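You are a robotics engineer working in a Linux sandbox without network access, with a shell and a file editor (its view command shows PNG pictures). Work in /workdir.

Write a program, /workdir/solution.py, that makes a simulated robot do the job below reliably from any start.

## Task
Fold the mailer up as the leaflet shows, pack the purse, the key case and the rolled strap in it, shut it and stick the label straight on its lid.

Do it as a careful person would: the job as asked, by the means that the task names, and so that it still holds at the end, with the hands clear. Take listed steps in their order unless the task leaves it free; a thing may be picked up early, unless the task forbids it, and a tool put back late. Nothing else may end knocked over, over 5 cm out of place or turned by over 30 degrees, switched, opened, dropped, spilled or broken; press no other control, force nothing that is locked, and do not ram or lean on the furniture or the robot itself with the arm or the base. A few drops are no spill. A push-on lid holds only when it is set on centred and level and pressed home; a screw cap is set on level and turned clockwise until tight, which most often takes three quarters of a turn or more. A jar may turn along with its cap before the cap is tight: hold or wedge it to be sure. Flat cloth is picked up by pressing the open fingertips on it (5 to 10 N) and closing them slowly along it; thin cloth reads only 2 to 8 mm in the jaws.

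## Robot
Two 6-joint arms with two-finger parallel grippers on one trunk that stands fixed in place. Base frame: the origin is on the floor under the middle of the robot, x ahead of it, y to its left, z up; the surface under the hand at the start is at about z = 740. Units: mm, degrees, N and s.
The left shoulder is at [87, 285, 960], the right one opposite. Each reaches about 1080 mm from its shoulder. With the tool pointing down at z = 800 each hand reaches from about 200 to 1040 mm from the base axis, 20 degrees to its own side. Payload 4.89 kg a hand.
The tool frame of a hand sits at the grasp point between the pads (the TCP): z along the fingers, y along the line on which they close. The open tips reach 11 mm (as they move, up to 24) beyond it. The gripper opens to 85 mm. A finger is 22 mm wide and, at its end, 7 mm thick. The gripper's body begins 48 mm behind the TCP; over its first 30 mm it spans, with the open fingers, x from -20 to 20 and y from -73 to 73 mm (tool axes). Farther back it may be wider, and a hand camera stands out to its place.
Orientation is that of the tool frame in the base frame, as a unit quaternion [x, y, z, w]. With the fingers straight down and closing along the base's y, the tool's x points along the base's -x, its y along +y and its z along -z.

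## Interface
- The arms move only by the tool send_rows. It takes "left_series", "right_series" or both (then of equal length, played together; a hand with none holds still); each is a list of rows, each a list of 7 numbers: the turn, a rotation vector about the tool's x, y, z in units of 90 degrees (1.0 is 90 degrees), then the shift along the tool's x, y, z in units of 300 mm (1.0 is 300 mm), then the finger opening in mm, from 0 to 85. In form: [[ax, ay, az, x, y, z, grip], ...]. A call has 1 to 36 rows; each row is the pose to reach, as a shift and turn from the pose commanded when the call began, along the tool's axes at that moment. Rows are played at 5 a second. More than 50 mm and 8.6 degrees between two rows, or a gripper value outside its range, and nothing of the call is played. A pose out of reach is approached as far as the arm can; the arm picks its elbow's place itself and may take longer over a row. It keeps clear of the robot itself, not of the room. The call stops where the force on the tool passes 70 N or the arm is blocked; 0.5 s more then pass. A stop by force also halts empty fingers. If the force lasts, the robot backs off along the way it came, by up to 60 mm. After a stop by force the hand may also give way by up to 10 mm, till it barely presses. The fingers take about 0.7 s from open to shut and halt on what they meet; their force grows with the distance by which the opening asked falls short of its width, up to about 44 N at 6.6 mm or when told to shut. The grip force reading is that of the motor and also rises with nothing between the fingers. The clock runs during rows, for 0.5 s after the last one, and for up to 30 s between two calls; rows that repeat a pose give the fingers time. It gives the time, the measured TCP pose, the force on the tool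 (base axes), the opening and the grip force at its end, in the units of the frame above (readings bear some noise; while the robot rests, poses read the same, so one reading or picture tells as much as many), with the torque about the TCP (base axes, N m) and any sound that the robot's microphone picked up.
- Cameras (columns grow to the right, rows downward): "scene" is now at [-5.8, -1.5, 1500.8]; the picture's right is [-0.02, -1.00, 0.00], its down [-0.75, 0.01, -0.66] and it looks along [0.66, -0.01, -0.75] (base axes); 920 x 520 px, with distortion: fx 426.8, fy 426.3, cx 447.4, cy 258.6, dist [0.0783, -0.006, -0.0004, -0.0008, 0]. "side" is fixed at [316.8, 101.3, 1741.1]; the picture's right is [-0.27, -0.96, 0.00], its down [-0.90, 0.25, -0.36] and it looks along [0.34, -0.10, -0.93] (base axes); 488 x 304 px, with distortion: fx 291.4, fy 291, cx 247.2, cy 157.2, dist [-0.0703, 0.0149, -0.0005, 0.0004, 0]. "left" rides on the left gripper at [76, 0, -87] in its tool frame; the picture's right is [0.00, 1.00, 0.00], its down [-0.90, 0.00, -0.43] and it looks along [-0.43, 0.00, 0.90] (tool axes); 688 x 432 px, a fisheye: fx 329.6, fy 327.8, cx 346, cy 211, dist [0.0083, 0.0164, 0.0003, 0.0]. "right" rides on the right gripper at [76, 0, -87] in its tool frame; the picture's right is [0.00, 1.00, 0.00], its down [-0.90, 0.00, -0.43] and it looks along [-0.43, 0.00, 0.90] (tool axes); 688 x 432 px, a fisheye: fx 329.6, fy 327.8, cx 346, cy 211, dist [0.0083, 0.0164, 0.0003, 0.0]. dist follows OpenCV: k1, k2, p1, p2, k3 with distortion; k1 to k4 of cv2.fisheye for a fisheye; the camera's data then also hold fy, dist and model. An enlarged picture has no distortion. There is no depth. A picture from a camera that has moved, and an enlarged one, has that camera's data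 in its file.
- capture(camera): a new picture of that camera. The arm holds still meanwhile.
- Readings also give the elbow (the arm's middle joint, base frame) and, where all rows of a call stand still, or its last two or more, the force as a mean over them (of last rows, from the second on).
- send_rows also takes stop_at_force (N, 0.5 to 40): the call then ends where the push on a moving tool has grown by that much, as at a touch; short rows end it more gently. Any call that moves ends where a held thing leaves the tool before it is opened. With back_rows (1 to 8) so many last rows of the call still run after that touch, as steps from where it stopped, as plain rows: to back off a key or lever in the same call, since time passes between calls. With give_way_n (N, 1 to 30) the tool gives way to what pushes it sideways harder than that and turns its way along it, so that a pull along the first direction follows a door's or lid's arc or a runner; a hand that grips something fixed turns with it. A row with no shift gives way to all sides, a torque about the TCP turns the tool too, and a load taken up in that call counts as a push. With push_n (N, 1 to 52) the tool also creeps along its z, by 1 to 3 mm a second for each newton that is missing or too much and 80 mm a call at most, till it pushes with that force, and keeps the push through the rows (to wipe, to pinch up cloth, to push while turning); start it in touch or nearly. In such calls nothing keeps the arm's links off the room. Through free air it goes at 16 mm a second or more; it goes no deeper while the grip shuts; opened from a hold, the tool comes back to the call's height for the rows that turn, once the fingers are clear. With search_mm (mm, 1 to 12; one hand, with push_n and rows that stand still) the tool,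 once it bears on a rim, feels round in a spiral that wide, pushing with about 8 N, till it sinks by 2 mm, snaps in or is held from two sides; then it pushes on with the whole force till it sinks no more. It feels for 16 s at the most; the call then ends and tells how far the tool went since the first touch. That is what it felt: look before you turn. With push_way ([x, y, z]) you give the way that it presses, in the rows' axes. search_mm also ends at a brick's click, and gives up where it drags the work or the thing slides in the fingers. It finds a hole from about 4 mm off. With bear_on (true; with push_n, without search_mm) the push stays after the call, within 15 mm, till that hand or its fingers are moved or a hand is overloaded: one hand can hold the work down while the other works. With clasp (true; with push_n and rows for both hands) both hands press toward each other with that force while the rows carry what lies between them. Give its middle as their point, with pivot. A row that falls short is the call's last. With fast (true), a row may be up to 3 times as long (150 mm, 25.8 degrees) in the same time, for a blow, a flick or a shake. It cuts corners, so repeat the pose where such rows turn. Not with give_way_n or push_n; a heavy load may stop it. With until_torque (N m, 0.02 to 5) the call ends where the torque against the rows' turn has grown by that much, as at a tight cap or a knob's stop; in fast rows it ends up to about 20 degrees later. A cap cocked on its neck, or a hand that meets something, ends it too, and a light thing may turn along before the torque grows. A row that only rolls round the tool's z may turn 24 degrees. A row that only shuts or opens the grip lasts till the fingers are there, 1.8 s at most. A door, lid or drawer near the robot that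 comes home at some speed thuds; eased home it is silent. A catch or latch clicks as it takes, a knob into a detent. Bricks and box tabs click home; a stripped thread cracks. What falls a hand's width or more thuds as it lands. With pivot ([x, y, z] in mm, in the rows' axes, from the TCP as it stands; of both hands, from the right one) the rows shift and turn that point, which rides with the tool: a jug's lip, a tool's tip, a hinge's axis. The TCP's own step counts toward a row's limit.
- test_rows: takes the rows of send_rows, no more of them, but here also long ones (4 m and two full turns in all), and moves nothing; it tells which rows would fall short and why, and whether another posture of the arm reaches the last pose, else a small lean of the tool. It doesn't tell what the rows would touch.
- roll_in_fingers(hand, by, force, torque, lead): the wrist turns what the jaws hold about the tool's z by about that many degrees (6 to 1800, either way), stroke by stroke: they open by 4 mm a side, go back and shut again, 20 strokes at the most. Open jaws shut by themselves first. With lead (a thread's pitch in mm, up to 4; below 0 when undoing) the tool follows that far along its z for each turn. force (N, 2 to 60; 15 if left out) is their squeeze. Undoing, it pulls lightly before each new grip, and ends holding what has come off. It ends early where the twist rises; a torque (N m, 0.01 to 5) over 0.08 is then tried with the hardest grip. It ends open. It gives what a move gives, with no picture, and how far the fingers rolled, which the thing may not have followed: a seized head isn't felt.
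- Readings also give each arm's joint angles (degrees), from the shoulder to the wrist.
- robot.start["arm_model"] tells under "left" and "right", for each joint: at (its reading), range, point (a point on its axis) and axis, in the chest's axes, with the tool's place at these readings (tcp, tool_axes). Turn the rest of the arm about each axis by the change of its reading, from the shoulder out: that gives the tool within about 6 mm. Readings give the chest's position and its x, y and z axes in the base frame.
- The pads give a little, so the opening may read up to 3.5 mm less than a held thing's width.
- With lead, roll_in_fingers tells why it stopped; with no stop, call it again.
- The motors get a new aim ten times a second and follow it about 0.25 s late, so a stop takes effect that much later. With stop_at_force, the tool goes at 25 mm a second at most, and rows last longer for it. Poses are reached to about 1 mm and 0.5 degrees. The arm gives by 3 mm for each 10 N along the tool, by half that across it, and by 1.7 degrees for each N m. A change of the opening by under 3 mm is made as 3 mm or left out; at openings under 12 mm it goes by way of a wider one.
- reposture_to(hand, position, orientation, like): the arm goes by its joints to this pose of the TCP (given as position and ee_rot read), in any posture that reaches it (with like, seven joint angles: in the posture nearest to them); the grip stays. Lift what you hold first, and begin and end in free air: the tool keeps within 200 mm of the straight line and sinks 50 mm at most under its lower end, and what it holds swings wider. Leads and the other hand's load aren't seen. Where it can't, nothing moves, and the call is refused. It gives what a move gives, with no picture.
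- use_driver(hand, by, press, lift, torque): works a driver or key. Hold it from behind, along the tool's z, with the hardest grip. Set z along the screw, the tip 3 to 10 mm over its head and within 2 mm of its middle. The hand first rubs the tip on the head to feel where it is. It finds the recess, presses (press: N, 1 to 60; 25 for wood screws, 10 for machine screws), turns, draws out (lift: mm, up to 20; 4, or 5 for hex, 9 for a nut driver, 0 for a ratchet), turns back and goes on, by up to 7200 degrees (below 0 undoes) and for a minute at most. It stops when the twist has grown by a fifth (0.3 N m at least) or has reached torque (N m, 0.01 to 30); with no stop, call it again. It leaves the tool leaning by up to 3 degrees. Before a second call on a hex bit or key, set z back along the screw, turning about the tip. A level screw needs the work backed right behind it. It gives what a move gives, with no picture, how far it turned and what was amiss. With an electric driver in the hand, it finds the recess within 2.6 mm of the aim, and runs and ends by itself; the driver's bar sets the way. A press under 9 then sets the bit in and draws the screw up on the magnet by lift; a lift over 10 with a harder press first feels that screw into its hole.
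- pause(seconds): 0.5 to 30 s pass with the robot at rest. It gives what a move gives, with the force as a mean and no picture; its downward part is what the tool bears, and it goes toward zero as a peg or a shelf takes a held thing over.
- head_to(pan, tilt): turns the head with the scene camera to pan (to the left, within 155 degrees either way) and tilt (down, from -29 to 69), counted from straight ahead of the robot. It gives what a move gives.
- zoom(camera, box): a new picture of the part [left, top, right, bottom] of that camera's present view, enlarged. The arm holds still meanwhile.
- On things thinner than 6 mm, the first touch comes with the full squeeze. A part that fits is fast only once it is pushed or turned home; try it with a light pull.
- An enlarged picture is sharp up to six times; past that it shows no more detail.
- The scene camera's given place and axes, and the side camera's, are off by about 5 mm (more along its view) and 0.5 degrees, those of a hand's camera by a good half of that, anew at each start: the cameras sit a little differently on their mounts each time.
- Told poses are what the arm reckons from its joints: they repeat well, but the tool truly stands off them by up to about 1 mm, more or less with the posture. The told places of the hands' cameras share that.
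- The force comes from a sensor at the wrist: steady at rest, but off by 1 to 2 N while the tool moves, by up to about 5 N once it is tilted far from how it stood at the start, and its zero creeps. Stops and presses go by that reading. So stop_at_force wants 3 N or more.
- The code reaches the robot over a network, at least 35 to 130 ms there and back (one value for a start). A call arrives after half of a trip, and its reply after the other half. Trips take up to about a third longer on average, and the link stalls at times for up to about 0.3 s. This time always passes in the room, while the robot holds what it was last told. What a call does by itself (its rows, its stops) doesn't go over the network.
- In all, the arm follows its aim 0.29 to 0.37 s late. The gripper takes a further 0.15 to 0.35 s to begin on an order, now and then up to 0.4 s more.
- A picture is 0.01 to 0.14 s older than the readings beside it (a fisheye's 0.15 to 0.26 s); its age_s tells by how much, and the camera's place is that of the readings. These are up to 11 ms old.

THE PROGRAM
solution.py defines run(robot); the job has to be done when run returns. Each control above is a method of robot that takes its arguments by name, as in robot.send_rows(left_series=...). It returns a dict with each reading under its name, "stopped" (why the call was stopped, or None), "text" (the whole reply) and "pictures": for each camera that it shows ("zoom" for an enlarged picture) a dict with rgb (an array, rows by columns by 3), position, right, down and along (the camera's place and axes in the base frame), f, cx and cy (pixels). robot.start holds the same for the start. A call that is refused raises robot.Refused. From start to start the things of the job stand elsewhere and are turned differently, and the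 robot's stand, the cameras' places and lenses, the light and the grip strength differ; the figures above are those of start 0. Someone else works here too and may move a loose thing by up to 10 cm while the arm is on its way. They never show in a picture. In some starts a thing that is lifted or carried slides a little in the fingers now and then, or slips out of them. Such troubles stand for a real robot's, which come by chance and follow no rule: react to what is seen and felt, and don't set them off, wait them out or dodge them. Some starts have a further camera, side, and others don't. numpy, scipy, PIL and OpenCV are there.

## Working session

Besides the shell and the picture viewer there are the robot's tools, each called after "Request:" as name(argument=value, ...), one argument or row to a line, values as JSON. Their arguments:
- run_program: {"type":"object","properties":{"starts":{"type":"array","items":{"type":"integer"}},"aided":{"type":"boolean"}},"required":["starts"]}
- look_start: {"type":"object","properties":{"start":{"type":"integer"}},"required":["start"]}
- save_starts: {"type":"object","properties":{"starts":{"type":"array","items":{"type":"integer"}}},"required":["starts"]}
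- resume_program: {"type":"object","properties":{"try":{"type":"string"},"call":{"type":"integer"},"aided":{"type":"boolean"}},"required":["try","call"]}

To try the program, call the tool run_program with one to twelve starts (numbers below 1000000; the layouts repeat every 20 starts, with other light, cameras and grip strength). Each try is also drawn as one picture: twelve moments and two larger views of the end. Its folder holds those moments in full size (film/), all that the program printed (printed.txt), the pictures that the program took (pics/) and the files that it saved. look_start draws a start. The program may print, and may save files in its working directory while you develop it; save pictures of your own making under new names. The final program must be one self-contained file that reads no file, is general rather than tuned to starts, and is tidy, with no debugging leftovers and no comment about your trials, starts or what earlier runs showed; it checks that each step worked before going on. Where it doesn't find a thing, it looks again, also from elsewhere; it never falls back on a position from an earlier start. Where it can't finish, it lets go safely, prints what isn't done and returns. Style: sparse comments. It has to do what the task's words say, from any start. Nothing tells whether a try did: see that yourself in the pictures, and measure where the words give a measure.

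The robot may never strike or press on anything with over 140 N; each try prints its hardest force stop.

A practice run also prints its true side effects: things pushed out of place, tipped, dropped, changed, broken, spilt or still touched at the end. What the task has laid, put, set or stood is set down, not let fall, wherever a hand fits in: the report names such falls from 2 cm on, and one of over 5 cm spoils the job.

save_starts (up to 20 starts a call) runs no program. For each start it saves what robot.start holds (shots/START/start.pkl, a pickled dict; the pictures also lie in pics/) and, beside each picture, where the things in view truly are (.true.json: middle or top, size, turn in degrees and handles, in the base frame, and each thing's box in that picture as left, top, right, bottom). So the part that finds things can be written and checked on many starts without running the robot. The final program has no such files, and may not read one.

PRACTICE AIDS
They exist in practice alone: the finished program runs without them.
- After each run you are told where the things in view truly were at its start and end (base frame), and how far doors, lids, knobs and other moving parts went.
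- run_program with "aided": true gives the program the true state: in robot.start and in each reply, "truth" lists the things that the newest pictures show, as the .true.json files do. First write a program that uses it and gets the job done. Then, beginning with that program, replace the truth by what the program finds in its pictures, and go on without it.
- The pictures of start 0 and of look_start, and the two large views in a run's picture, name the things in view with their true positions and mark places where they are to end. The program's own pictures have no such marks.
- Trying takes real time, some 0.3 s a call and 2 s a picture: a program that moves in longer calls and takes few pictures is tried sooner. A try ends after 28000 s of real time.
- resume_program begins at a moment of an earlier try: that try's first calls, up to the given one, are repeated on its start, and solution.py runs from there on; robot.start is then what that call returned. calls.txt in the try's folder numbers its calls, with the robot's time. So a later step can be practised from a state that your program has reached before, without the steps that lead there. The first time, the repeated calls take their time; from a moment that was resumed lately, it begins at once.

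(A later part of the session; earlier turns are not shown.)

```bash
cd /workdir && cat runs/093_start394011/log.txt | cut -c1-230
```

```text
== 8 stand the back wall upright call 82 t226
at 92 0 box [-0.  -1.3  2.   0.1  0. ] L[-113.9   62.   128. ]F[-2.1 -0.1  1.2]w0.0 R[ 43.5 -55.7  22.7]F[ 0.  -0.4  0. ]w2.9 bw=91 fw=90 lbe=86 rbe=86 rfe=82
    tilt 0
  look#86 stand_back [513.4 114.9 -90.1] err[-0.9  1.4 -0.1] sh0.57 f~89 b~88  | bw=87 fw=90 lfe=83 rbe=86 rfe=82
at 92 5 box [-0.1 -1.4  1.   0.1  0. ] L[-114.2   62.6  127.6]F[-2.4 -0.1  0.9]w0.0 R[ 43.3 -55.8  22.7]F[-0.3 -0.5 -0.3]w2.9 bw=90 fw=90 lbe=86 rbe=86 rfe=82
    tilt 0
  look#91 stand_back [513.4 114.9 -90.1] err[-0.9  1.4 -0.1] sh0.60 f~89 b~88  | bw=87 fw=90 lfe=83 rbe=86 rfe=82
at 96 0 box [-0.1 -1.4  2.   0.1  1. ] L[-114.1   53.4  128.9]F[-2.7  0.4  0.9]w0.0 R[ 43.4 -55.9  22.5]F[ 0.2 -1.   0. ]w2.9 bw=92 fw=91 llw=2 lid=2 rbe=86 rfe=82
    tilt 1
  look#95 stand_back [513.4 114.9 -90.1] err[-0.9  1.4 -0.1] sh0.59 f~89 b~88  | bw=87 fw=90 lfe=83 rbe=86 rfe=81
at 96 5 box [-0.1 -1.4  2.   0.1  1. ] L[-113.8   52.8  128. ]F[-3.   0.2  1.3]w0.0 R[ 43.4 -55.9  22.5]F[ 0.  -0.9  0.1]w2.9 bw=92 fw=91 lbe=86 llw=2 lid=2 rbe=86 rfe=81
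    tilt 1
  look#100 stand_back [513.3 114.9 -90.1] err[-0.9  1.3 -0.1] sh0.59 f~89 b~89  | bw=87 fw=90 lfe=83 rbe=86 rfe=81
at 100 5 box [-0.1 -2.3  3.   0.1  2. ] L[-113.6   43.6  127.6]F[-2.8  1.1  1.7]w0.0 R[ 43.5 -55.9  22.3]F[ 0.  -1.2 -0.2]w3.2 bw=93 fw=92 lbe=86 llw=5 lid=5 rbe=86 rfe=81
    tilt 2
  look#105 stand_back [513.4 115.  -90.1] err[-1.   1.4 -0.1] sh0.59 f~89 b~88  | bw=87 fw=90 lfe=83 rbe=86 rfe=81
  look#107 stand_back [513.4 115.  -90.1] err[-1.   1.4 -0.1] sh0.59 f~89 b~85  | bw=84 fw=90 lfe=83 rbe=86 rfe=81
```

```bash
cd /workdir && ls && wc -l src/*.py && cat dev/mk.sh && cat src/g_job.py
```

```text
__pycache__
dev
pics
runs
shots
solution.py
src
start0
truthsum.py
   63 src/a_base.py
   64 src/b_model.py
  129 src/c_rig.py
  229 src/d_view.py
   91 src/e_eyes.py
  149 src/f_ways.py
  662 src/g_job.py
 1387 total
#!/bin/bash
# mk.sh [last step] [run folder, first step]
cd /workdir; cat src/*.py dev/devkit.py > solution.py; echo "LAST = ${1:-99}" >> solution.py
if [ -n "$2" ]; then python3 - "$2" "$3" <<'P'
import sys, pickle, base64, zlib
b = pickle.load(open(f'runs/{sys.argv[1]}/dev.pkl', 'rb'))['states'][int(sys.argv[2])]
open('solution.py', 'a').write(f"RESUME = ({sys.argv[2]}, {base64.b64encode(zlib.compress(b))!r})\n"); print('resume at call', pickle.loads(b)[0])
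P
fi
[ -f dev/extra.py ] && cat dev/extra.py >> solution.py
python3 -m py_compile solution.py


# ---------------------------------------------------------------- the job

Item = namedtuple("Item", "colour outline height width opening turn spot lean tilt")
ITEMS = {
    "purse": Item("red", oblong(53.5, 46.5, 5), 17, 50, 74, 90, (-38, -17), 0, 9),
    "key case": Item("blue", oblong(70.5, 32.8, 5), 16, 72, 85, 0, (0, 35), -25, 0),
    "rolled strap": Item("tan", oblong(50, 50, 25), 20, 52, 76, None, (35, -17), 0, -9),
}
BOARD, FEEDER = 9, 75
LABEL, LABEL_SPOT = oblong(80, 46), np.array([20.0, 0, 0])
# name: colour, shape, height at which it is sought, least score
THINGS = {"board": ("wood", prism(oblong(130, 260), BOARD), BOARD, 0.25),
          "label": ("white", prism(LABEL, FEEDER), FEEDER, 0.55),
          **{name: (item.colour, prism(item.outline, BOARD + 3, BOARD + item.height), 20, 0.33)
             for name, item in ITEMS.items()}}
STILL = [(None,)] * 3
GATE = np.array([-215, -25, 90.0])  # on the way from the board to the box, clear of the lid's wing


def check(condition, complaint):
    if not condition:
        raise Trouble(complaint)


def clearance(points, blocks):
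    """The least gap between points and blocks on the table, each given by its place and its half sizes."""
    return min((np.abs((points - [*at[:2], TABLE]) @ turn(UP, at[2])) - half).max(1).min() for at, half in blocks)


class Job:
    def __init__(self, robot):
        self.robot = robot
        self.rig = Rig(robot)
        self.eyes = Eyes(self.rig)
        self.folds = {}
        self.locked = set()
        self.holder = 0
        self.edge = None
        self.places = {}
        self.skew = None

    # ------------------------------------------------------------ looking

    def in_table_frame(self, paths):
        place = self.rig.place
        self.rig.set_frame(0, 0, -90)
        try:
            self.rig.move(paths)
        finally:
            self.rig.set_frame(*place)

    def park(self):
        rig = self.rig
        rig.move({h: [([*rig.tip(h)[:2], max(rig.tip(h)[2], 240)],)] for h in HANDS})
        self.in_table_frame({h: [([s * 420, 540, 310], stance(), 0), *STILL[1:]] for s, h in HAND.items()})

    def views(self):
        """Pictures of the whole table, each taken from another place than the last."""
        yield self.eyes.capture("scene")
        for s, hand in HAND.items():
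            self.in_table_frame({hand: [([s * 170, 600, 310], stance(), 85), *STILL]})
            view = self.eyes.capture(hand)
            self.park()
            yield view

    def find(self, name, colour, shape, height, least, yaws=np.arange(-180, 0, 4)):
        for view in self.views():
            place, score = search(view, colour, shape, np.array([680, 0, 0]), (350, 620), yaws, 4, height)
            if score > least:
                return place
        raise Trouble(f"the {name} is nowhere to be seen")

    def find_all(self, names):
        self.park()
        yaws = self.rig.place[2] + np.arange(-80, 81, 4)
        self.rig.set_frame(*self.find("mailer", "green", mailer(self.folds), CARD, 0.4, yaws))
        self.look()
        self.places = {name: self.find(name, *THINGS[name]) for name in names}

    def look(self):
        """Makes the mailer's present place the frame, and measures those of its big folds that are still loose."""
        free = [name for name in ("front", "back", "left outer", "right outer", "tuck")
                if name in self.folds and name not in self.locked]
        shapes = [mailer(self.folds, free), *[mailer(self.folds, free, ["front"])] * ("front" in self.folds)]
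        prior = np.r_[self.rig.place, [self.folds[name] for name in free]]
        for _ in range(3):
            view = self.eyes.zoom("scene", np.vstack(shapes[0](prior, UP))[::10], 45)
            rough = search(view, "green", shapes[0], prior, 120, prior[2] + np.arange(-30, 31, 3), 4, CARD)[0]
            place, share = max((refine(view, "green", shapes, p) for p in (prior, rough)), key=lambda fit: fit[1])
            moved, prior = np.linalg.norm(place[:2] - prior[:2]), place
            if moved < 25:
                break
        check(share > 0.3, "the mailer doesn't look as it should")
        self.rig.set_frame(*place[:3])
        self.folds.update(zip(free, place[3:]))
        return view

    def expect(self, name, usual, least):
        """Checks that a fold has stayed, by its cut edge."""
        self.folds[name] = usual
        angle = fold_angle(self.look(), self.rig.place, self.folds, name)
        check(angle is not None and angle >= least, f"the {name} fold hasn't stayed")

    def survey(self):
        rig, eyes = self.rig, self.eyes
        self.park()
        eyes.balance("scene", eyes.capture("scene"), grid(np.r_[600:860:8], np.r_[-520:520:8], TABLE))
        place = self.find("mailer", "green", mailer({}), CARD, 0.33, np.arange(-170, -9, 3))
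        rig.set_frame(*place)
        points = np.vstack(mailer({})(place, UP))[::10]
        looks = [("scene", eyes.zoom("scene", points))]
        x, y = np.clip(placed(place, [0, 53, 0])[:2], (480, -60), (640, 60))
        for s, hand in HAND.items():
            for roll in (s, -s):
                self.in_table_frame({hand: [([-y, x, 240], stance(), 85),
                                            ([84 * roll - y, x, 230], stance(90 * roll)), *STILL]})
                looks.append((hand, eyes.zoom(hand, points, 35)))
            eyes.balance(hand, looks[-1][1], placed(place, grid(np.r_[-205:-144:6, 145:206:6], np.r_[70:260:6], 0)))
            looks[-2][1].tint = looks[-1][1].tint
            self.park()
        check(eyes.calibrate(looks, place), "the cameras don't agree on the blank's place")
        rough = table_edge(eyes.capture("scene"), np.arange(300, place[0] - 50, 1.5), np.arange(-600, 600, 5.0))[0]
        view = eyes.zoom("scene", [[rough, y, TABLE] for y in (-330, 330)], 30)
        self.edge = table_edge(view, rough + np.arange(-15, 15, 0.5), np.arange(-330, 330, 3.0))
        self.find_all(THINGS)

    # ------------------------------------------------------------ placing the mailer

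    def room(self, cloud, place):
        """Clearance between points in the mailer's frame and the things on either side."""
        board, label = self.places["board"], self.places["label"]
        feeder = np.r_[placed(label, [0, 48, 0])[:2], label[2]]
        return clearance(placed(place, cloud),
                         [(board, (65, 130, BOARD)), (board, (40, 115, 30)), (feeder, (60, 71, FEEDER + 1))])

    def spot(self, inset, way, wanted, near, skews=(0,)):
        """A place `inset` from the table's edge and close to y = `near` with room for the mailer and a hand's way."""
        x, slope = self.edge
        cloud = np.vstack([card_points(self.folds), swept(way)])
        cloud = cloud[cloud[:, 2] < FEEDER + wanted]

        def merit(option):
            skew, place = option
            return min(self.room(cloud, place), wanted) - 0.3 * abs(skew) - 0.02 * abs(place[1] - near)
        return max([(skew, np.array([x + inset + slope * y, y, skew - 90 - np.degrees(slope)]))
                    for y in np.arange(-140, 180, 4) for skew in skews], key=merit)[1]

    def square(self):
        """Slides the blank under the fingertips of both hands until its front wall overhangs the table's edge."""
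        rig = self.rig
        goal = self.spot(80.5, back_way()[:8], 20, np.clip(rig.place[1], -30, 90))
        for _ in range(7):
            shift, spin = rig.local(goal)
            if abs(shift[0]) < 7 and abs(shift[1]) < 3 and abs(spin) < 1.5:
                return
            rig.move({h: [([s * 125, 0, 95], stance(0, 0, -12), 0)] for s, h in HAND.items()})
            self.look()
            shift, spin = rig.local(goal)
            rig.move({h: [([s * 125, 0, z], stance(0, 0, -12)) for z in (70, 20, 6, 6)] for s, h in HAND.items()})
            rig.move({h: [(None,)] * 5 for h in HANDS}, push_n=10, push_way=-UP)
            n = int((np.linalg.norm(shift) + 2.3 * abs(spin)) / 12) + 2
            steps = [(shift * f, turn(UP, spin * f)) for f in 1.2 * np.r_[1:n + 1, n] / n]
            rig.move({h: [(t + Q @ rig.tip(h), Q @ rig.attitude(h)) for t, Q in steps] for h in HANDS},
                     push_n=10, push_way=-UP)
            rig.move({h: [(rig.tip(h) + UP * 10,), (rig.tip(h) + UP * 90,)] for h in HANDS})
            rig.set_frame(*goal)
            self.look()
        raise Trouble("the blank can't be squared up")

    def aside(self, s):
        return [s * 200, -80, 130], stance(), 0

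    def release(self):
        s, self.holder = self.holder, 0
        if s:
            tip = self.rig.tip(HAND[s])
            self.rig.go(HAND[s], (tip, None, 10), (tip + [0, -2, 0], None, 28), *STILL[1:], (tip + [s * 15, -4, 70],),
                        self.aside(s))

    def hold(self, s, u=45, height=22, lean=15, opening=44):
        """Pinches the front wall with one hand and leaves the other free."""
        if self.holder == s:
            return
        rig, hand = self.rig, HAND[s]
        rig.go(hand, self.aside(s))
        self.release()
        self.look()
        at = np.array([s * u, -54, height])
        rig.go(hand, (at + [s * 15, -5, 75], stance(90 * s, lean * s), opening), (at + [0, (24 - opening) / 5, 0],),
               (at, None, 10), (at, None, 0), *STILL)
        check(0.8 < rig.width(hand) < 6, "the front wall isn't between the fingers")
        self.holder = s

    def carry(self, goal):
        """Slides the mailer along by its front wall."""
        rig, s = self.rig, self.holder
        for _ in range(4):
            shift, spin = rig.local(goal)
            if abs(shift[0]) < 6 and abs(shift[1]) < 3 and abs(spin) < 2.5:
                return
            Q = turn(UP, spin)
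            slipped = rig.move({h: [(shift + Q @ rig.tip(h), Q @ rig.attitude(h)), *STILL[1:]] for h in HANDS},
                               step=20, swing=4, carrying=True)
            check(not slipped and rig.width(HAND[s]) > 0.8, "the mailer slipped from the fingers")
            rig.set_frame(*goal)
            self.look()
        raise Trouble("the mailer doesn't follow the hand")

    def make_room(self, s, way, near=None, skews=(0,)):
        """Has the other hand hold the mailer at the table's edge, where one hand can go a way."""
        self.hold(-s)
        self.carry(self.spot(26.5, way, 14, self.rig.place[1] if near is None else near, skews))

    # ------------------------------------------------------------ folding

    def crease_back(self):
        """The lid can't be picked off the table, so the floor is tipped up instead and then rocked down."""
        rig = self.rig
        self.square()
        rig.go("right", *under(floor_way(0), 95)[:2])
        rig.press("left", -20, 88, stance(-90, -10, 16), 25)
        rig.go("right", under(floor_way(0), 0)[2], *map(floor_way, np.r_[0:86:5, 88, 80:29:-10]),
               (floor_way(30)[0] + [0, -50, 0],))
        rig.lift("left", 110)
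        rig.go("left", ([-45, 35, 110], stance()),
               *[(about_back(a, np.array([-45, 22, CARD])) + UP * (3 + 9 * np.sin(np.radians(a))),)
                 for a in np.r_[56:-1:-7, 0]])
        rig.bear("left", 25)
        rig.lift("left", 70)
        rig.move({h: [self.aside(s)] for s, h in HAND.items()})
        self.folds["back"] = 35
        self.look()
        check(self.folds["back"] > 29, "the back crease hasn't taken")

    def fold_front(self):
        rig, way = self.rig, front_way()
        self.square()
        rig.go("right", *under(way[0], 70)[:2])
        rig.press("left", -45, 22, stance(0, -12), 40)
        rig.go("right", under(way[0], 0)[2], *way)
        rig.wait(10)
        rig.go("right", *way[-2:7:-2], (way[7][0] + [0, -30, 30],), ([130, -100, 130], stance(0, 20, -20)))
        rig.lift("left", 90)
        self.expect("front", 86, 76)

    def fold_back(self):
        rig, way = self.rig, back_way()
        start, R = way[0]
        rig.go("right", ([170, 0, 170], R), ([170, 100, 170],), (start + [70, 0, 50],))
        rig.press("left", -175, 0, stance(-90, -12), 35)
        rig.go("right", (start + [35, 0, 0],), *way)
        rig.wait(12)
        rig.go("right", *way[-4:17:-1], *way[15:5:-2], (way[7][0] + [90, 0, 20],), ([200, -20, 170], stance()),
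               self.aside(1))
        rig.lift("left", 110)
        self.folds["back"] = 88
        self.look()
        check(self.folds["back"] > 80, "the back wall doesn't stand")

    def fold_front_ear(self, s):
        way = front_ear_way(s)
        self.make_room(s, way)
        self.rig.go(HAND[s], *way, self.aside(s))
        self.expect(SIDE[s] + " front ear", 85, 72)

    def fold_back_ear(self, s):
        self.make_room(s, back_ear_way(s, 85), skews=(-12, -6, 0, 6, 12))
        self.rig.go(HAND[s], *back_ear_way(s, min(self.folds["back"], 88) - 2), self.aside(s))
        self.expect(SIDE[s] + " back ear", 85, 72)

    def stand_back(self, s):
        """Folding its ears leans the back wall out; it is pressed upright again by a wing."""
        self.hold(-s)
        R = stance(0, 25 * s)
        way = sweep(SIDE[s] + " wing", "back", np.r_[min(self.folds["back"], 85) - 15:88:6, 88], (s * 114, 180), R)
        out = way[0][0] + [s * 55, 0, 10]
        self.rig.go(HAND[s], ([s * 175, 20, 125], R), (out,), *way, *way[-3::-2], (out,), ([s * 175, 20, 125],),
                    self.aside(s))
        self.look()
        check(81 < self.folds["back"] < 93, "the back wall isn't upright")

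    def raise_side(self, s):
        # Where the table is near, the wrist clears its own shoulder only close to the middle.
        near = s * max(s * self.rig.place[1], 425 - self.edge[0])
        self.make_room(s, raise_way(s), near)
        self.rig.go(HAND[s], *raise_way(s), self.aside(s))
        self.folds[SIDE[s] + " outer"] = 38
        self.look()
        check(self.folds[SIDE[s] + " outer"] > 31, "the side hasn't stayed up")

    def roll_in(self, s):
        rig, hand = self.rig, HAND[s]
        self.make_room(s, roll_way(s))
        rig.go(hand, *roll_way(s))
        rig.go(hand, astride(s, 44, -3, 10, out=97), astride(s, 36, -7, 22, out=96), astride(s, 26, -12, 32),
               astride(s, 17.5, -14, 35), (None,), step=5, swing=3)
< truncated lines 329-405 >
...pose(rise):
            shift, yaw = rig.local(place)
            spin = 0 if item.turn is None else wrap(yaw + item.turn, 180)
            return shift + UP * (self.resting_height(place) + depth + rise), turn(UP, spin) @ stance(0, 0, item.lean)

        for _ in range(3):
            rig.go("left", (*pose(85), item.opening), *STILL[1:])
            before, (place, share) = place, self.sight(item, place, self.resting_height(place))
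            check(share > 0.4, f"the {name} isn't where it was")
            if np.linalg.norm(place[:2] - before[:2]) < 12:
                break
        rig.go("left", pose(55), pose(25))
        check(not rig.go("left", pose(0), stop_at_force=8), f"the fingers came down on the {name}")
        rig.go("left", (None, None, item.width - 9), *STILL)
        check(abs(rig.width("left") - item.width + 2) < 6, f"the {name} isn't between the fingers")

    def bring(self, name, *waypoints, **options):
        stopped = self.rig.go("left", *waypoints, carrying=True, **options) or ""
        check("held thing" not in stopped and self.rig.width("left") > ITEMS[name].width - 8,
              f"the {name} slipped from the fingers")

    def put_in(self, name):
        rig, item = self.rig, ITEMS[name]
        R, depth = stance(0, 0, item.lean), 6 - 0.04 * item.lean
        over = np.array([item.spot[0] * 0.7, -14, 90])
        rig.go("left", (GATE + UP * 55, R))
        self.grasp(name, depth)
        home, grasp = rig.tip("left"), rig.attitude("left")
        self.bring(name, (home + UP * 30,), ([*home[:2], 90],), (GATE, R), (over,), *STILL[1:])
        held, share = self.sight(item, np.r_[placed(rig.place, over)[:2], 0], over[2] - depth, 45)
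        slide = rig.local(held)[0] - over
        slide *= [0, share > 0.3 and abs(slide[1]) > 6, 0]
        # Tilting about the outer edge sets that edge down first and keeps the hand off the side wall.
        T = turn([0, 1, 0], item.tilt)
        edge = np.array([item.spot[0] + np.sign(item.tilt) * (item.width / 2 - 4), item.spot[1], CARD])
        to = edge + T @ ([*item.spot, depth + CARD] - edge) - [0, max(slide[1], -5), 0]
        if share > 0.3 and -8 < slide[1] < 18:
            self.bring(name, ([over[0], min(to[1], -10), 85], T @ R), (to + [-to[0] * 0.15, 0, 30],), (to + UP * 6,),
                       (to - UP * 4,), stop_at_force=4)
        if rig.tip("left")[2] > to[2] + 22:
            self.bring(name, (over, R), (GATE,), ([*home[:2], 90], grasp), (home - grasp @ R.T @ slide + UP * 30,))
            raise Trouble(f"the {name} sits askew in the fingers")
        rig.go("left", (rig.tip("left") + UP, None, rig.width("left") + 6), *STILL, (to + T @ UP * 30,),
               (over + [0, 0, 20], R), (None, None, 85), *STILL[1:])
        self.places[name], share = self.sight(item, np.r_[placed(rig.place, [*item.spot, 0])[:2], 0], CARD)
        rig.go("left", (GATE + UP * 15,))
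        within = (np.abs(rig.local(self.places[name])[0][:2]) < (75, 50)).all()
        check(share > 0.25 and within, f"the {name} isn't to be seen in the box")

    def pack(self, wanted):
        """An item that leaves no room for the fingers round the wanted one goes in ahead of it."""
        while wanted in self.places:
            name = wanted
            if self.resting_height(self.places[wanted]) == BOARD:
                waiting = [n for n in ITEMS if n in self.places]
                name = max(waiting, key=lambda n: min(self.jaw_room(n, self.places[n]), 3))
            if not self.lies_packed(name):
                self.free(name)
            if not self.lies_packed(name):
                self.put_in(name)
            self.look()
            del self.places[name]

    # ------------------------------------------------------------ shutting

    def hold_packed(self, s):
        self.hold(s, u=28, height=28, lean=20, opening=30)

    def fold_tuck(self):
        rig = self.rig
        self.hold_packed(-1)
        self.look()
        now = self.folds.get("tuck", 0)
        rig.go("right", (*on_tuck(now, 75), 40), on_tuck(now), (None, None, 10), (None, None, 0), *STILL)
        check(0.8 < rig.width("right") < 6, "the tuck flap isn't between the fingers")
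        rig.go("right", *map(on_tuck, np.r_[np.linspace(now, 92, 14), np.linspace(85, 50, 6)]), (None, None, 24),
               *STILL[1:], on_tuck(50, 70))
        rig.go("right", ([200, 0, 200], stance(), 0))
        self.expect("tuck", 42, 33)

    def fold_wing(self, s):
        rig, way = self.rig, wing_way(s)
        self.hold_packed(-s)
        self.look()
        start, R = way[0]
        rig.go(HAND[s], ([s * 190, 0, 150], R, 0), (start + [s * 55, 15, 10],), (start + [0, 10, 0],), *way)
        rig.wait(4)
        rig.go(HAND[s], *way[-3:5:-2], (way[6][0] + [s * 50, 0, 20],), self.aside(s))
        self.expect(SIDE[s] + " wing", 95, 90)

    def reopen(self):
        """The tuck curls only against a lid that resists, so a half shut lid is pushed back by the tuck's edge."""
        rig = self.rig
        way = [(on_panel("tuck", {**ERECT, "lid": a, "tuck": 44}, 0, 262) + [0, -11, -18],)
               for a in np.r_[self.folds["lid"]:-34:-6, -25:26:10]]
        rig.go("right", ([200, -95, 200], stance(0, 15), 0), ([0, -95, 200],))
        rig.press("left", -92, 0, stance(0, -30), 20, LID_TOP + 2)
        rig.go("right", (way[0][0] - [0, 10, 0],), *way, ([0, -60, 220],), ([200, -80, 220],), self.aside(1))
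        rig.go("left", (rig.tip("left") + [-15, 0, 25],), self.aside(-1))
        self.folds["lid"] = 0
        self.locked -= {"back", "tuck"}

    def shut(self):
        rig = self.rig
        self.release()
        if 12 < self.folds.get("lid", 0) < 66:
            self.reopen()
        self.look()
        way, R = shut_way(), stance(-90, -32, 38)
        stop = touching("back", ERECT, (0, 90), R)
        rig.move({"right": [([60, -40, 240], stance(90, 0, 10), 40), (way[0][0] + [0, 8, 25], way[0][1])],
                  "left": [([-190, 20, 130], None, 0), ([-170, 120, 110], R), (stop + [-25, 22, 15],),
                           (stop + [0, 5, 0],), (stop + [0, -4, 0],)]})
        rig.go("right", *way, step=10)
        rig.go("right", on_lid(76, -15, 64, 40), on_lid(82, -8, 66, 40), step=4)
        rig.go("right", on_lid(82, -10, 68, 64), *STILL[1:], on_lid(90, -14, 72, 64), on_lid(95, -14, 72, 64), step=4)
        rig.wait(10)
        tip = rig.tip("right")
        rig.move({"right": [(tip + UP * 8,), ([0, -50, 100],), ([0, -50, 230],), ([200, -80, 230], stance()),
                            self.aside(1), *STILL[1:]],
                  "left": [(stop + [-25, 22, 15],), ([-170, 120, 130],), self.aside(-1)]})
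        self.folds.update({"back": 90, "lid": 90, "tuck": 92, "left wing": 92, "right wing": 92})
        self.locked.update(["back", "tuck"])
        self.look()
        lid = lid_angle(self.eyes.zoom("right", placed(rig.place, [[0, 0, 70]]), 110), rig.place, self.folds)
        if lid < 75:
            self.folds.update(lid=lid, tuck=44)
            raise Trouble("the lid hasn't stayed down")

    # ------------------------------------------------------------ labelling

    def take_label(self):
        """Pinches the edge that overhangs the feeder and peels it up. Gives the skew of the fingers on it."""
        rig, shape = self.rig, prism(LABEL, FEEDER)
        rough = self.find("label", *THINGS["label"])
        place, share = refine(self.eyes.zoom("scene", placed(rough, [[0, 0, FEEDER]]), 70), "white", [shape], rough)
        check(share > 0.6, "the label isn't clear to see")
        rig.set_frame(*place)
        at, up = np.array([0, -9, FEEDER - 3.0]), [0, 23, FEEDER] + turn([1, 0, 0], -32) @ [0, -33, 0]
        rig.go("right", ([0, -20, 160], stance(90, 0, -40), 30))
        for skew in (0, -12, 12, -24, 24, -36, 36):
            R = level(32, skew)
            way = [(at - R[:, 2] * 30, R), (at - R[:, 2] * 12,), (at,), (None,)]
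            rows = rig.series("right", rig.rows("right", [*way, (up,), (up + [0, -5, 25],)], 150, 25))
            if "fall short" not in self.robot.test_rows(right_series=rows)["text"]:
                break
        else:
            raise Trouble("the label is out of reach")
        rig.go("right", *way)
        rig.go("right", (at + UP * 6, None, 10), *STILL[1:], step=4)
        rig.go("right", (at + UP * 7, None, 0), *STILL)
        rig.go("right", (up,), (up + [0, -5, 25],), (up + [0, -5, 40],), step=6)
        return skew

    def sight_label(self, camera, shape, height):
        """The label's shift and turn from its spot on the lid."""
        rig = self.rig
        spot = np.r_[placed(rig.place, LABEL_SPOT)[:2], rig.place[2]]
        view = self.eyes.zoom(camera, placed(spot, [[0, 0, height]]), 70)
        rough = search(view, "white", shape, spot, 30, spot[2] + np.arange(-30, 31, 3), 1.5, height)[0]
        place, share = refine(view, "white", [shape], rough, (5, 3, 2))
        shift, spin = rig.local(place)
        return shift - LABEL_SPOT, spin, share

    def lay_label(self):
        """Its glue clings to the lower finger, so the left hand holds the far part down while the right lets go."""
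        rig = self.rig
        self.park()
        self.look()
        box = rig.place
        if self.skew is None:
            try:
                self.skew = self.take_label()
            finally:
                rig.set_frame(*box)
        far, slope = LABEL_SPOT + [0, 23, LID_TOP], turn([1, 0, 0], -30)
        touch, hold = far + slope @ [0, -33, 0], far + [0, -18, 3]
        rig.move({"right": [(touch + UP * 60, level(30, self.skew)), (touch + UP * 12,), *STILL[1:]],
                  "left": [([-100, 80, 150], stance(0, 0, 30), 44), (hold + [0, 35, 45],)]})
        rim = (np.c_[LABEL, 0 * LABEL[:, 0]] - [0, 23, 0]) @ slope.T + [0, 23, LID_TOP + 12]
        for _ in range(3):
            shift, spin, share = self.sight_label("left", lambda place, eye: [placed(place, rim)], LID_TOP + 23)
            if share < 0.25:
                self.skew = None
                raise Trouble("the label isn't in the fingers")
            Q = turn(UP, -spin)
            touch = LABEL_SPOT + Q @ (touch - LABEL_SPOT - shift)
            rig.go("right", (touch + UP * 12, Q @ rig.attitude("right")), *STILL[1:])
            if abs(spin) < 1 and np.linalg.norm(shift) < 2:
                break
        low = touch + [0, -2, -7]
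        rig.go("right", (touch,), (low,), (None,), step=2)
        rig.go("left", (hold + UP * 14,), (hold + UP * 3,), (None,))
        rig.bear("left", 10)
        rig.go("right", (low + [0, -2.5, 4.3], None, 10), *STILL)
        rig.go("right", (rig.tip("right") + [0, -24, 3],), step=3)
        rig.go("right", ([30, -40, 110],), ([170, -40, 150], stance(90, 10), 0))
        rig.lift("left", 110)
        self.places = {}
        share = self.sight_label("scene", prism(LABEL, LID_TOP), LID_TOP)[2]
        check(share > 0.27, "the label hasn't stayed on the lid")

    def smooth_label(self):
        rig, u = self.rig, LABEL_SPOT[0]
        for v in (0, -15):
            rig.go("left", ([u, v, 75], stance(), 44), ([u, v, LID_TOP + 3],), (None,))
            rig.bear("left", 10, 4)
            rig.lift("left", 75)
        rig.go("left", ([-90, 0, 90], stance(-90, -20), 0), ([-90, 0, 65],), (None,))
        rig.bear("left", 18)
        for v in (15, 0, -15):
            rig.go("right", ([u - 32, v, 80], stance(0, 12)), ([u - 32, v, LID_TOP + 3],), (None,))
            rig.go("right", *[(None,)] * 4, ([u + 32, v, LID_TOP + 3],), step=8, push_n=8, push_way=-UP)
            rig.lift("right", 80)
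        rig.go("right", self.aside(1))
        rig.lift("left", 130)
        self.park()
        self.look()
        shift, spin, share = self.sight_label("scene", prism(LABEL, LID_TOP), LID_TOP)
        check(share > 0.7 and abs(spin) < 5 and np.linalg.norm(shift) < 15, "the label isn't flat and straight")

    # ------------------------------------------------------------ the whole

    def steps(self):
        return [("survey the table", self.survey),
                ("crease the back", self.crease_back),
                ("fold up the front wall", self.fold_front),
                ("fold up the back wall", self.fold_back),
                ("fold in the right front ear", self.fold_front_ear, 1),
                ("fold in the right back ear", self.fold_back_ear, 1),
                ("fold in the left front ear", self.fold_front_ear, -1),
                ("fold in the left back ear", self.fold_back_ear, -1),
                ("stand the back wall upright", self.stand_back, -1),
                ("raise the left side", self.raise_side, -1),
                ("raise the right side", self.raise_side, 1),
                ("roll in the right side", self.roll_in, 1),
                ("roll in the left side", self.roll_in, -1),
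                ("move the box back from the edge", self.set_back),
                *[(f"pack the {name}", self.pack, name) for name in ITEMS],
                ("fold the tuck flap", self.fold_tuck),
                ("fold the right wing", self.fold_wing, 1),
                ("fold the left wing", self.fold_wing, -1),
                ("shut the lid", self.shut),
                ("lay the label on the lid", self.lay_label),
                ("rub the label down", self.smooth_label)]

    def withdraw(self):
        """Sets down or lets go of what the hands hold, and takes them clear."""
        rig, self.holder = self.rig, 0
        for hand in HANDS:
            rig.resync(hand)
            width = rig.width(hand)
            if width > rig.grip[hand] + 3 and width > 15:
                rig.go(hand, ([*rig.tip(hand)[:2], 4],), stop_at_force=4, carrying=True)
            if width > rig.grip[hand] + 0.8:
                rig.go(hand, (None, None, min(85, max(24, width + 8))), *STILL)
        try:
            rig.move({h: [(rig.tip(h) - rig.attitude(h)[:, 2] * 70,)] for h in HANDS})
            self.park()
        except Trouble:
            for s, hand in HAND.items():
                rig.unwind(hand, [540, -s * 420, TABLE + 330])

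    def attempt(self, name, step, *args):
        """Tries a step a few times, finding everything anew after each failure."""
        for again in range(6 if step == self.pack else 4):
            try:
                if again and self.edge:
                    self.find_all(self.places)
                step(*args)
                return True
            except Exception as trouble:
                print(f"Trying to {name}: {trouble}")
            try:
                self.withdraw()
            except Exception as trouble:
                print(f"Taking the hands clear: {trouble}")
        return False


def run(robot):
    job = Job(robot)
    steps = job.steps()
    for n, step in enumerate(steps):
        if not job.attempt(*step):
            print("Not done:", ", ".join(name for name, *_ in steps[n:]))
            return
    print("The mailer is folded, packed, shut and labelled.")
```

```bash
cd /workdir && cat src/a_base.py src/b_model.py src/c_rig.py
```

```text
"""Fold a roll-end mailer, pack it, shut it and label it with two arms.

Work is planned in the mailer's frame: u to the right, v toward the lid, w up from the table.
"""
import copy
import re
from collections import namedtuple

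import cv2
import numpy as np
from scipy.spatial.transform import Rotation

HANDS = ("left", "right")
HAND = SIDE = {-1: "left", 1: "right"}
UP = np.array([0.0, 0.0, 1.0])
TABLE = 740.0


class Trouble(Exception):
    pass


def unit(v):
    v = np.asarray(v, float)
    return v / np.linalg.norm(v)


def turn(axis, degrees):
    return cv2.Rodrigues(unit(axis) * np.radians(degrees))[0]


def wrap(degrees, period=360.0):
    return (degrees + period / 2) % period - period / 2


def stance(roll=0.0, lean_u=0.0, lean_v=0.0):
    """Tool orientation: fingers down, camera toward -v, rolled about w, the wrist then leant along u and v."""
    down = turn(UP, roll) @ np.array([[0.0, -1.0, 0.0], [-1.0, 0.0, 0.0], [0.0, 0.0, -1.0]])
    return Rotation.from_rotvec(np.radians([-lean_v, lean_u, 0.0])).as_matrix() @ down


def tip_reach(grip):
    """How far the fingertips stand beyond the TCP."""
    return np.sqrt(57.5 ** 2 - (37 - (85.4 - grip) / 2) ** 2) - 33


def finger_points(grip, side):
    """Points on one finger and its links, in tool axes from the middle between the tips."""
    depths = np.r_[0, 0.7, 1.5, 3, 5, 6, 7:95:1.5]
    outer = np.interp(depths, [0, 6, 7, 39, 49, 94], [grip / 2 + 6.5, grip / 2 + 6.5, grip / 2 + 13, grip / 2 + 13,
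                                                      30 + 0.42 * grip, 62 + 0.13 * grip])
    wide = np.interp(depths, [0, 0.7, 1.5, 3, 5, 39, 44, 69, 94], [6, 8.5, 9.6, 10.6, 11, 11, 13, 19, 28])
    return np.array([[x * w, side * (grip / 2 + y * (o - grip / 2)), -d]
                     for d, o, w in zip(depths, outer, wide) for x in (-1, 0, 1) for y in (0, 0.5, 1)])


def inside(outline, points):
    """Which points lie in a convex outline."""
    edges = np.roll(outline, -1, 0) - outline
    rel = points[:, None, :] - outline
    cross = edges[:, 0] * rel[..., 1] - edges[:, 1] * rel[..., 0]
    return (cross >= 0).all(1) | (cross <= 0).all(1)


# ---------------------------------------------------------------- the mailer

CARD = 3.0


def mirrored(half):
    return half + [(-u, v) for u, v in half[::-1]]


def build_net():
    """name: (parent, a point of the crease, direction away from the crease, outline), all as the blank lies flat."""
    net = {
        "floor": (None, (0, 0), (0, 1), mirrored([(93.3, -54), (93.3, 54)])),
        "front": ("floor", (0, -54), (0, -1), mirrored([(89.9, -108.8), (89.9, -54)])),
        "back": ("floor", (0, 54), (0, 1), mirrored([(89.9, 54), (89.9, 109)])),
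        "lid": ("back", (0, 109), (0, 1), mirrored([(82, 109), (82, 213.6)])),
        "tuck": ("lid", (0, 213.6), (0, 1), mirrored([(77.3, 213.6), (77.3, 241), (75.4, 249), (70.7, 255.6),
                                                      (63.8, 260.2), (55.4, 262.1)])),
    }
    ear = [(89.9, 57.4), (139.7, 57.4), (139.7, 90.6), (115, 104.7), (89.9, 106.8)]
    parts = {
        "front ear": ("front", 89.9, [(u, -v) for u, v in ear]),
        "back ear": ("back", 89.9, ear),
        "outer": ("floor", 93.3, [(93.3, -55), (148.2, -55), (148.2, 55), (93.3, 55)]),
        "top": ("{} outer", 148.2, [(148.2, -51.3), (155.1, -51.3), (155.1, 51.3), (148.2, 51.3)]),
        "inner": ("{} top", 155.1, [(155.1, -51.2), (208, -48.3), (208, 48.3), (155.1, 51.2)]),
        "wing": ("lid", 82, [(82, 111), (95.5, 115.7), (104.4, 122.3), (113.5, 132.4), (121, 143.4), (127.8, 156),
                             (127.8, 191), (82, 206.7)]),
    }
    for s, side in SIDE.items():
        for name, (parent, crease, outline) in parts.items():
            net[f"{side} {name}"] = (parent.format(side), (s * crease, 0), (s, 0), [(s * u, v) for u, v in outline])
    return {k: (p, np.array([*o, 0.0]), np.array([*d, 0.0]), np.array(e, float)) for k, (p, o, d, e) in net.items()}


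NET = build_net()


def panel_pose(name, folds):
    """Rotation and shift that take a panel's flat mid-plane into the mailer's frame."""
    parent, origin, away, _ = NET[name]
    if parent is None:
        return np.eye(3), UP * CARD / 2
    R, t = panel_pose(parent, folds)
    fold = turn(np.cross(away, UP), folds.get(name, 0.0))
    return R @ fold, t + R @ (origin - fold @ origin)


def on_panel(name, folds, u, v, off=0.0):
    R, t = panel_pose(name, folds)
    return R @ [u, v, off] + t


def touching(name, folds, at, R, grip=0.0, finger=0, gap=0.0, also=()):
    """Where the tips are when the hand bears on a panel's outer face, one tip (or both) over the flat point `at`."""
    cloud = np.vstack([finger_points(grip, s) for s in ((finger,) if finger else (-1, 1))])
    cloud = cloud[cloud[:, 2] > -40]
    tip = np.array([0, finger * (grip / 2 + 3.2), 0])
    P, t = panel_pose(name, folds)
    local = (cloud - tip) @ R.T @ P
    over = np.any([inside(NET[n][3], local[:, :2] + at) for n in (name, *also)], axis=0)
    return P @ [*at, -CARD / 2 - gap - local[over, 2].max()] + t - R @ tip


# ---------------------------------------------------------------- moving the hands

class Rig:
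    """Moves the fingertips along waypoints (place, orientation, opening) given in a frame on the table."""

    def __init__(self, robot):
        self.robot = robot
        self.reply = robot.start
        self.clicks = 0
        self.set_frame(0, 0, -90)
        self.aim = {h: self.measured(h) for h in HANDS}
        self.grip = {h: float(np.clip(robot.start[h + "_grip_width"], 0, 85)) for h in HANDS}

    def set_frame(self, x, y, yaw):
        self.place = np.array([x, y, yaw], float)
        self.origin, self.axes = np.array([x, y, TABLE]), turn(UP, yaw)

    def local(self, place):
        """Shift and turn from the frame to a place (x, y, yaw) on the table."""
        return self.axes.T @ np.r_[place[:2] - self.place[:2], 0], wrap(place[2] - self.place[2])

    def measured(self, hand):
        return (np.array(self.reply[hand + "_position"], float),
                Rotation.from_quat(self.reply[hand + "_ee_rot"]).as_matrix())

    def tip(self, hand):
        p, R = self.aim[hand]
        return self.axes.T @ (p + R[:, 2] * tip_reach(self.grip[hand]) - self.origin)

    def attitude(self, hand):
        return self.axes.T @ self.aim[hand][1]

    def force(self, hand):
        return self.axes.T @ np.array(self.reply[hand + "_force"])

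    def width(self, hand):
        return self.reply[hand + "_grip_width"]

    def resync(self, hand, loaded=False):
        p, R = self.measured(hand)
        load = R.T @ np.array(self.reply[hand + "_force"])
        self.aim[hand] = (p - R @ (load * [0.15, 0.15, 0.3]) * loaded, R)

    def rows(self, hand, waypoints, step, swing):
        tip, R, grip = self.tip(hand), self.attitude(hand), self.grip[hand]
        out = []
        for point in waypoints:
            to, R1, grip1 = (*point, None, None)[:3]
            to = tip if to is None else np.asarray(to, float)
            R1 = R if R1 is None else R1
            grip1 = grip if grip1 is None else float(grip1)
            spin = Rotation.from_matrix(R.T @ R1).as_rotvec()
            span = np.linalg.norm(to - tip) + abs(tip_reach(grip1) - tip_reach(grip))
            n = max(1, int(np.ceil(max(span / step, np.degrees(np.linalg.norm(spin)) / swing) - 1e-6)))
            for f in np.arange(1, n + 1) / n:
                Ri = self.axes @ R @ Rotation.from_rotvec(spin * f).as_matrix()
                g = grip + (grip1 - grip) * f
                out.append((self.origin + self.axes @ (tip + (to - tip) * f) - Ri[:, 2] * tip_reach(g), Ri, g))
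            tip, R, grip = to, R1, grip1
        return out

    def series(self, hand, rows):
        p0, R0 = self.aim[hand]
        return [[*(Rotation.from_matrix(R0.T @ R).as_rotvec() / (np.pi / 2)).tolist(),
                 *(R0.T @ (p - p0) / 300).tolist(), float(g)] for p, R, g in rows]

    def move(self, paths, step=44.0, swing=8.3, carrying=False, **options):
        """paths: hand -> waypoints, played together. Returns why the move stopped early, if it did."""
        plans = {h: self.rows(h, w, step, swing) for h, w in paths.items()}
        count = max(map(len, plans.values()))
        for rows in plans.values():
            rows += [rows[-1]] * (count - len(rows))
        if "push_way" in options:
            options["push_way"] = (self.attitude(next(iter(plans))).T @ unit(options["push_way"])).tolist()
        done = 0
        while done < count:
            chunk = {h: rows[done:done + 36] for h, rows in plans.items()}
            self.note(self.robot.send_rows(**{h + "_series": self.series(h, r) for h, r in chunk.items()}, **options))
            stopped, short = self.reply["stopped"], "out of reach" in self.reply["text"]
            for h, rows in chunk.items():
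                self.aim[h], self.grip[h] = rows[-1][:2], rows[-1][2]
                rests = len(rows) > 2 and np.allclose(rows[-1][0], rows[-3][0])
                free = rests and self.tip(h)[2] > 100 and np.linalg.norm(self.force(h)) < 3
                if free or stopped or short or "push_n" in options:
                    self.resync(h, loaded="push_n" in options)
            if stopped and "held thing" in stopped and not carrying:
                # Fingertips that only bear on the card count as holding it: go on from where the hands are.
                row = int(re.search(r"row (\d+)", stopped).group(1))
                gaps = [max(np.linalg.norm(rows[i][0] - self.aim[h][0]) for h, rows in chunk.items())
                        for i in range(row)]
                done += max(1, row - 1 - int(np.argmin(gaps[::-1])))
            elif short or re.search("passed its limit|block", stopped or ""):
                raise Trouble(stopped or "a pose was out of reach")
            elif stopped:
                return stopped
            else:
                done += 36
        return None

    def note(self, reply):
        self.reply = {**self.reply, **reply}
        self.clicks += sum(line.count("click") for line in reply["text"].splitlines() if line.startswith("heard"))

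    def go(self, hand, *waypoints, **options):
        return self.move({hand: waypoints}, **options)

    def bear(self, hand, newtons, rows=6):
        self.go(hand, *[(None,)] * rows, push_n=newtons, push_way=-UP, bear_on=True)

    def press(self, hand, u, v, R, newtons, height=CARD):
        """Holds the card down with the shut fingers."""
        self.go(hand, ([u, v, height + 65], R, 0), ([u, v, height + 17],), ([u, v, height + 3],), (None,))
        self.bear(hand, newtons)

    def lift(self, hand, height):
        self.resync(hand)
        self.go(hand, (self.tip(hand) + UP * 15,), ([*self.tip(hand)[:2], height],), (None,), (None,))
        self.resync(hand)

    def unwind(self, hand, position):
        """Goes by the joints to a place in the base frame, in the posture that the arm began in."""
        start = self.robot.start
        self.note(self.robot.reposture_to(hand=hand, position=position, orientation=[0, 1, 0, 0],
                                          like=list(start[hand + "_joint angles"])))
        self.resync(hand)

    def wait(self, seconds):
        self.note(self.robot.pause(seconds=seconds))
```

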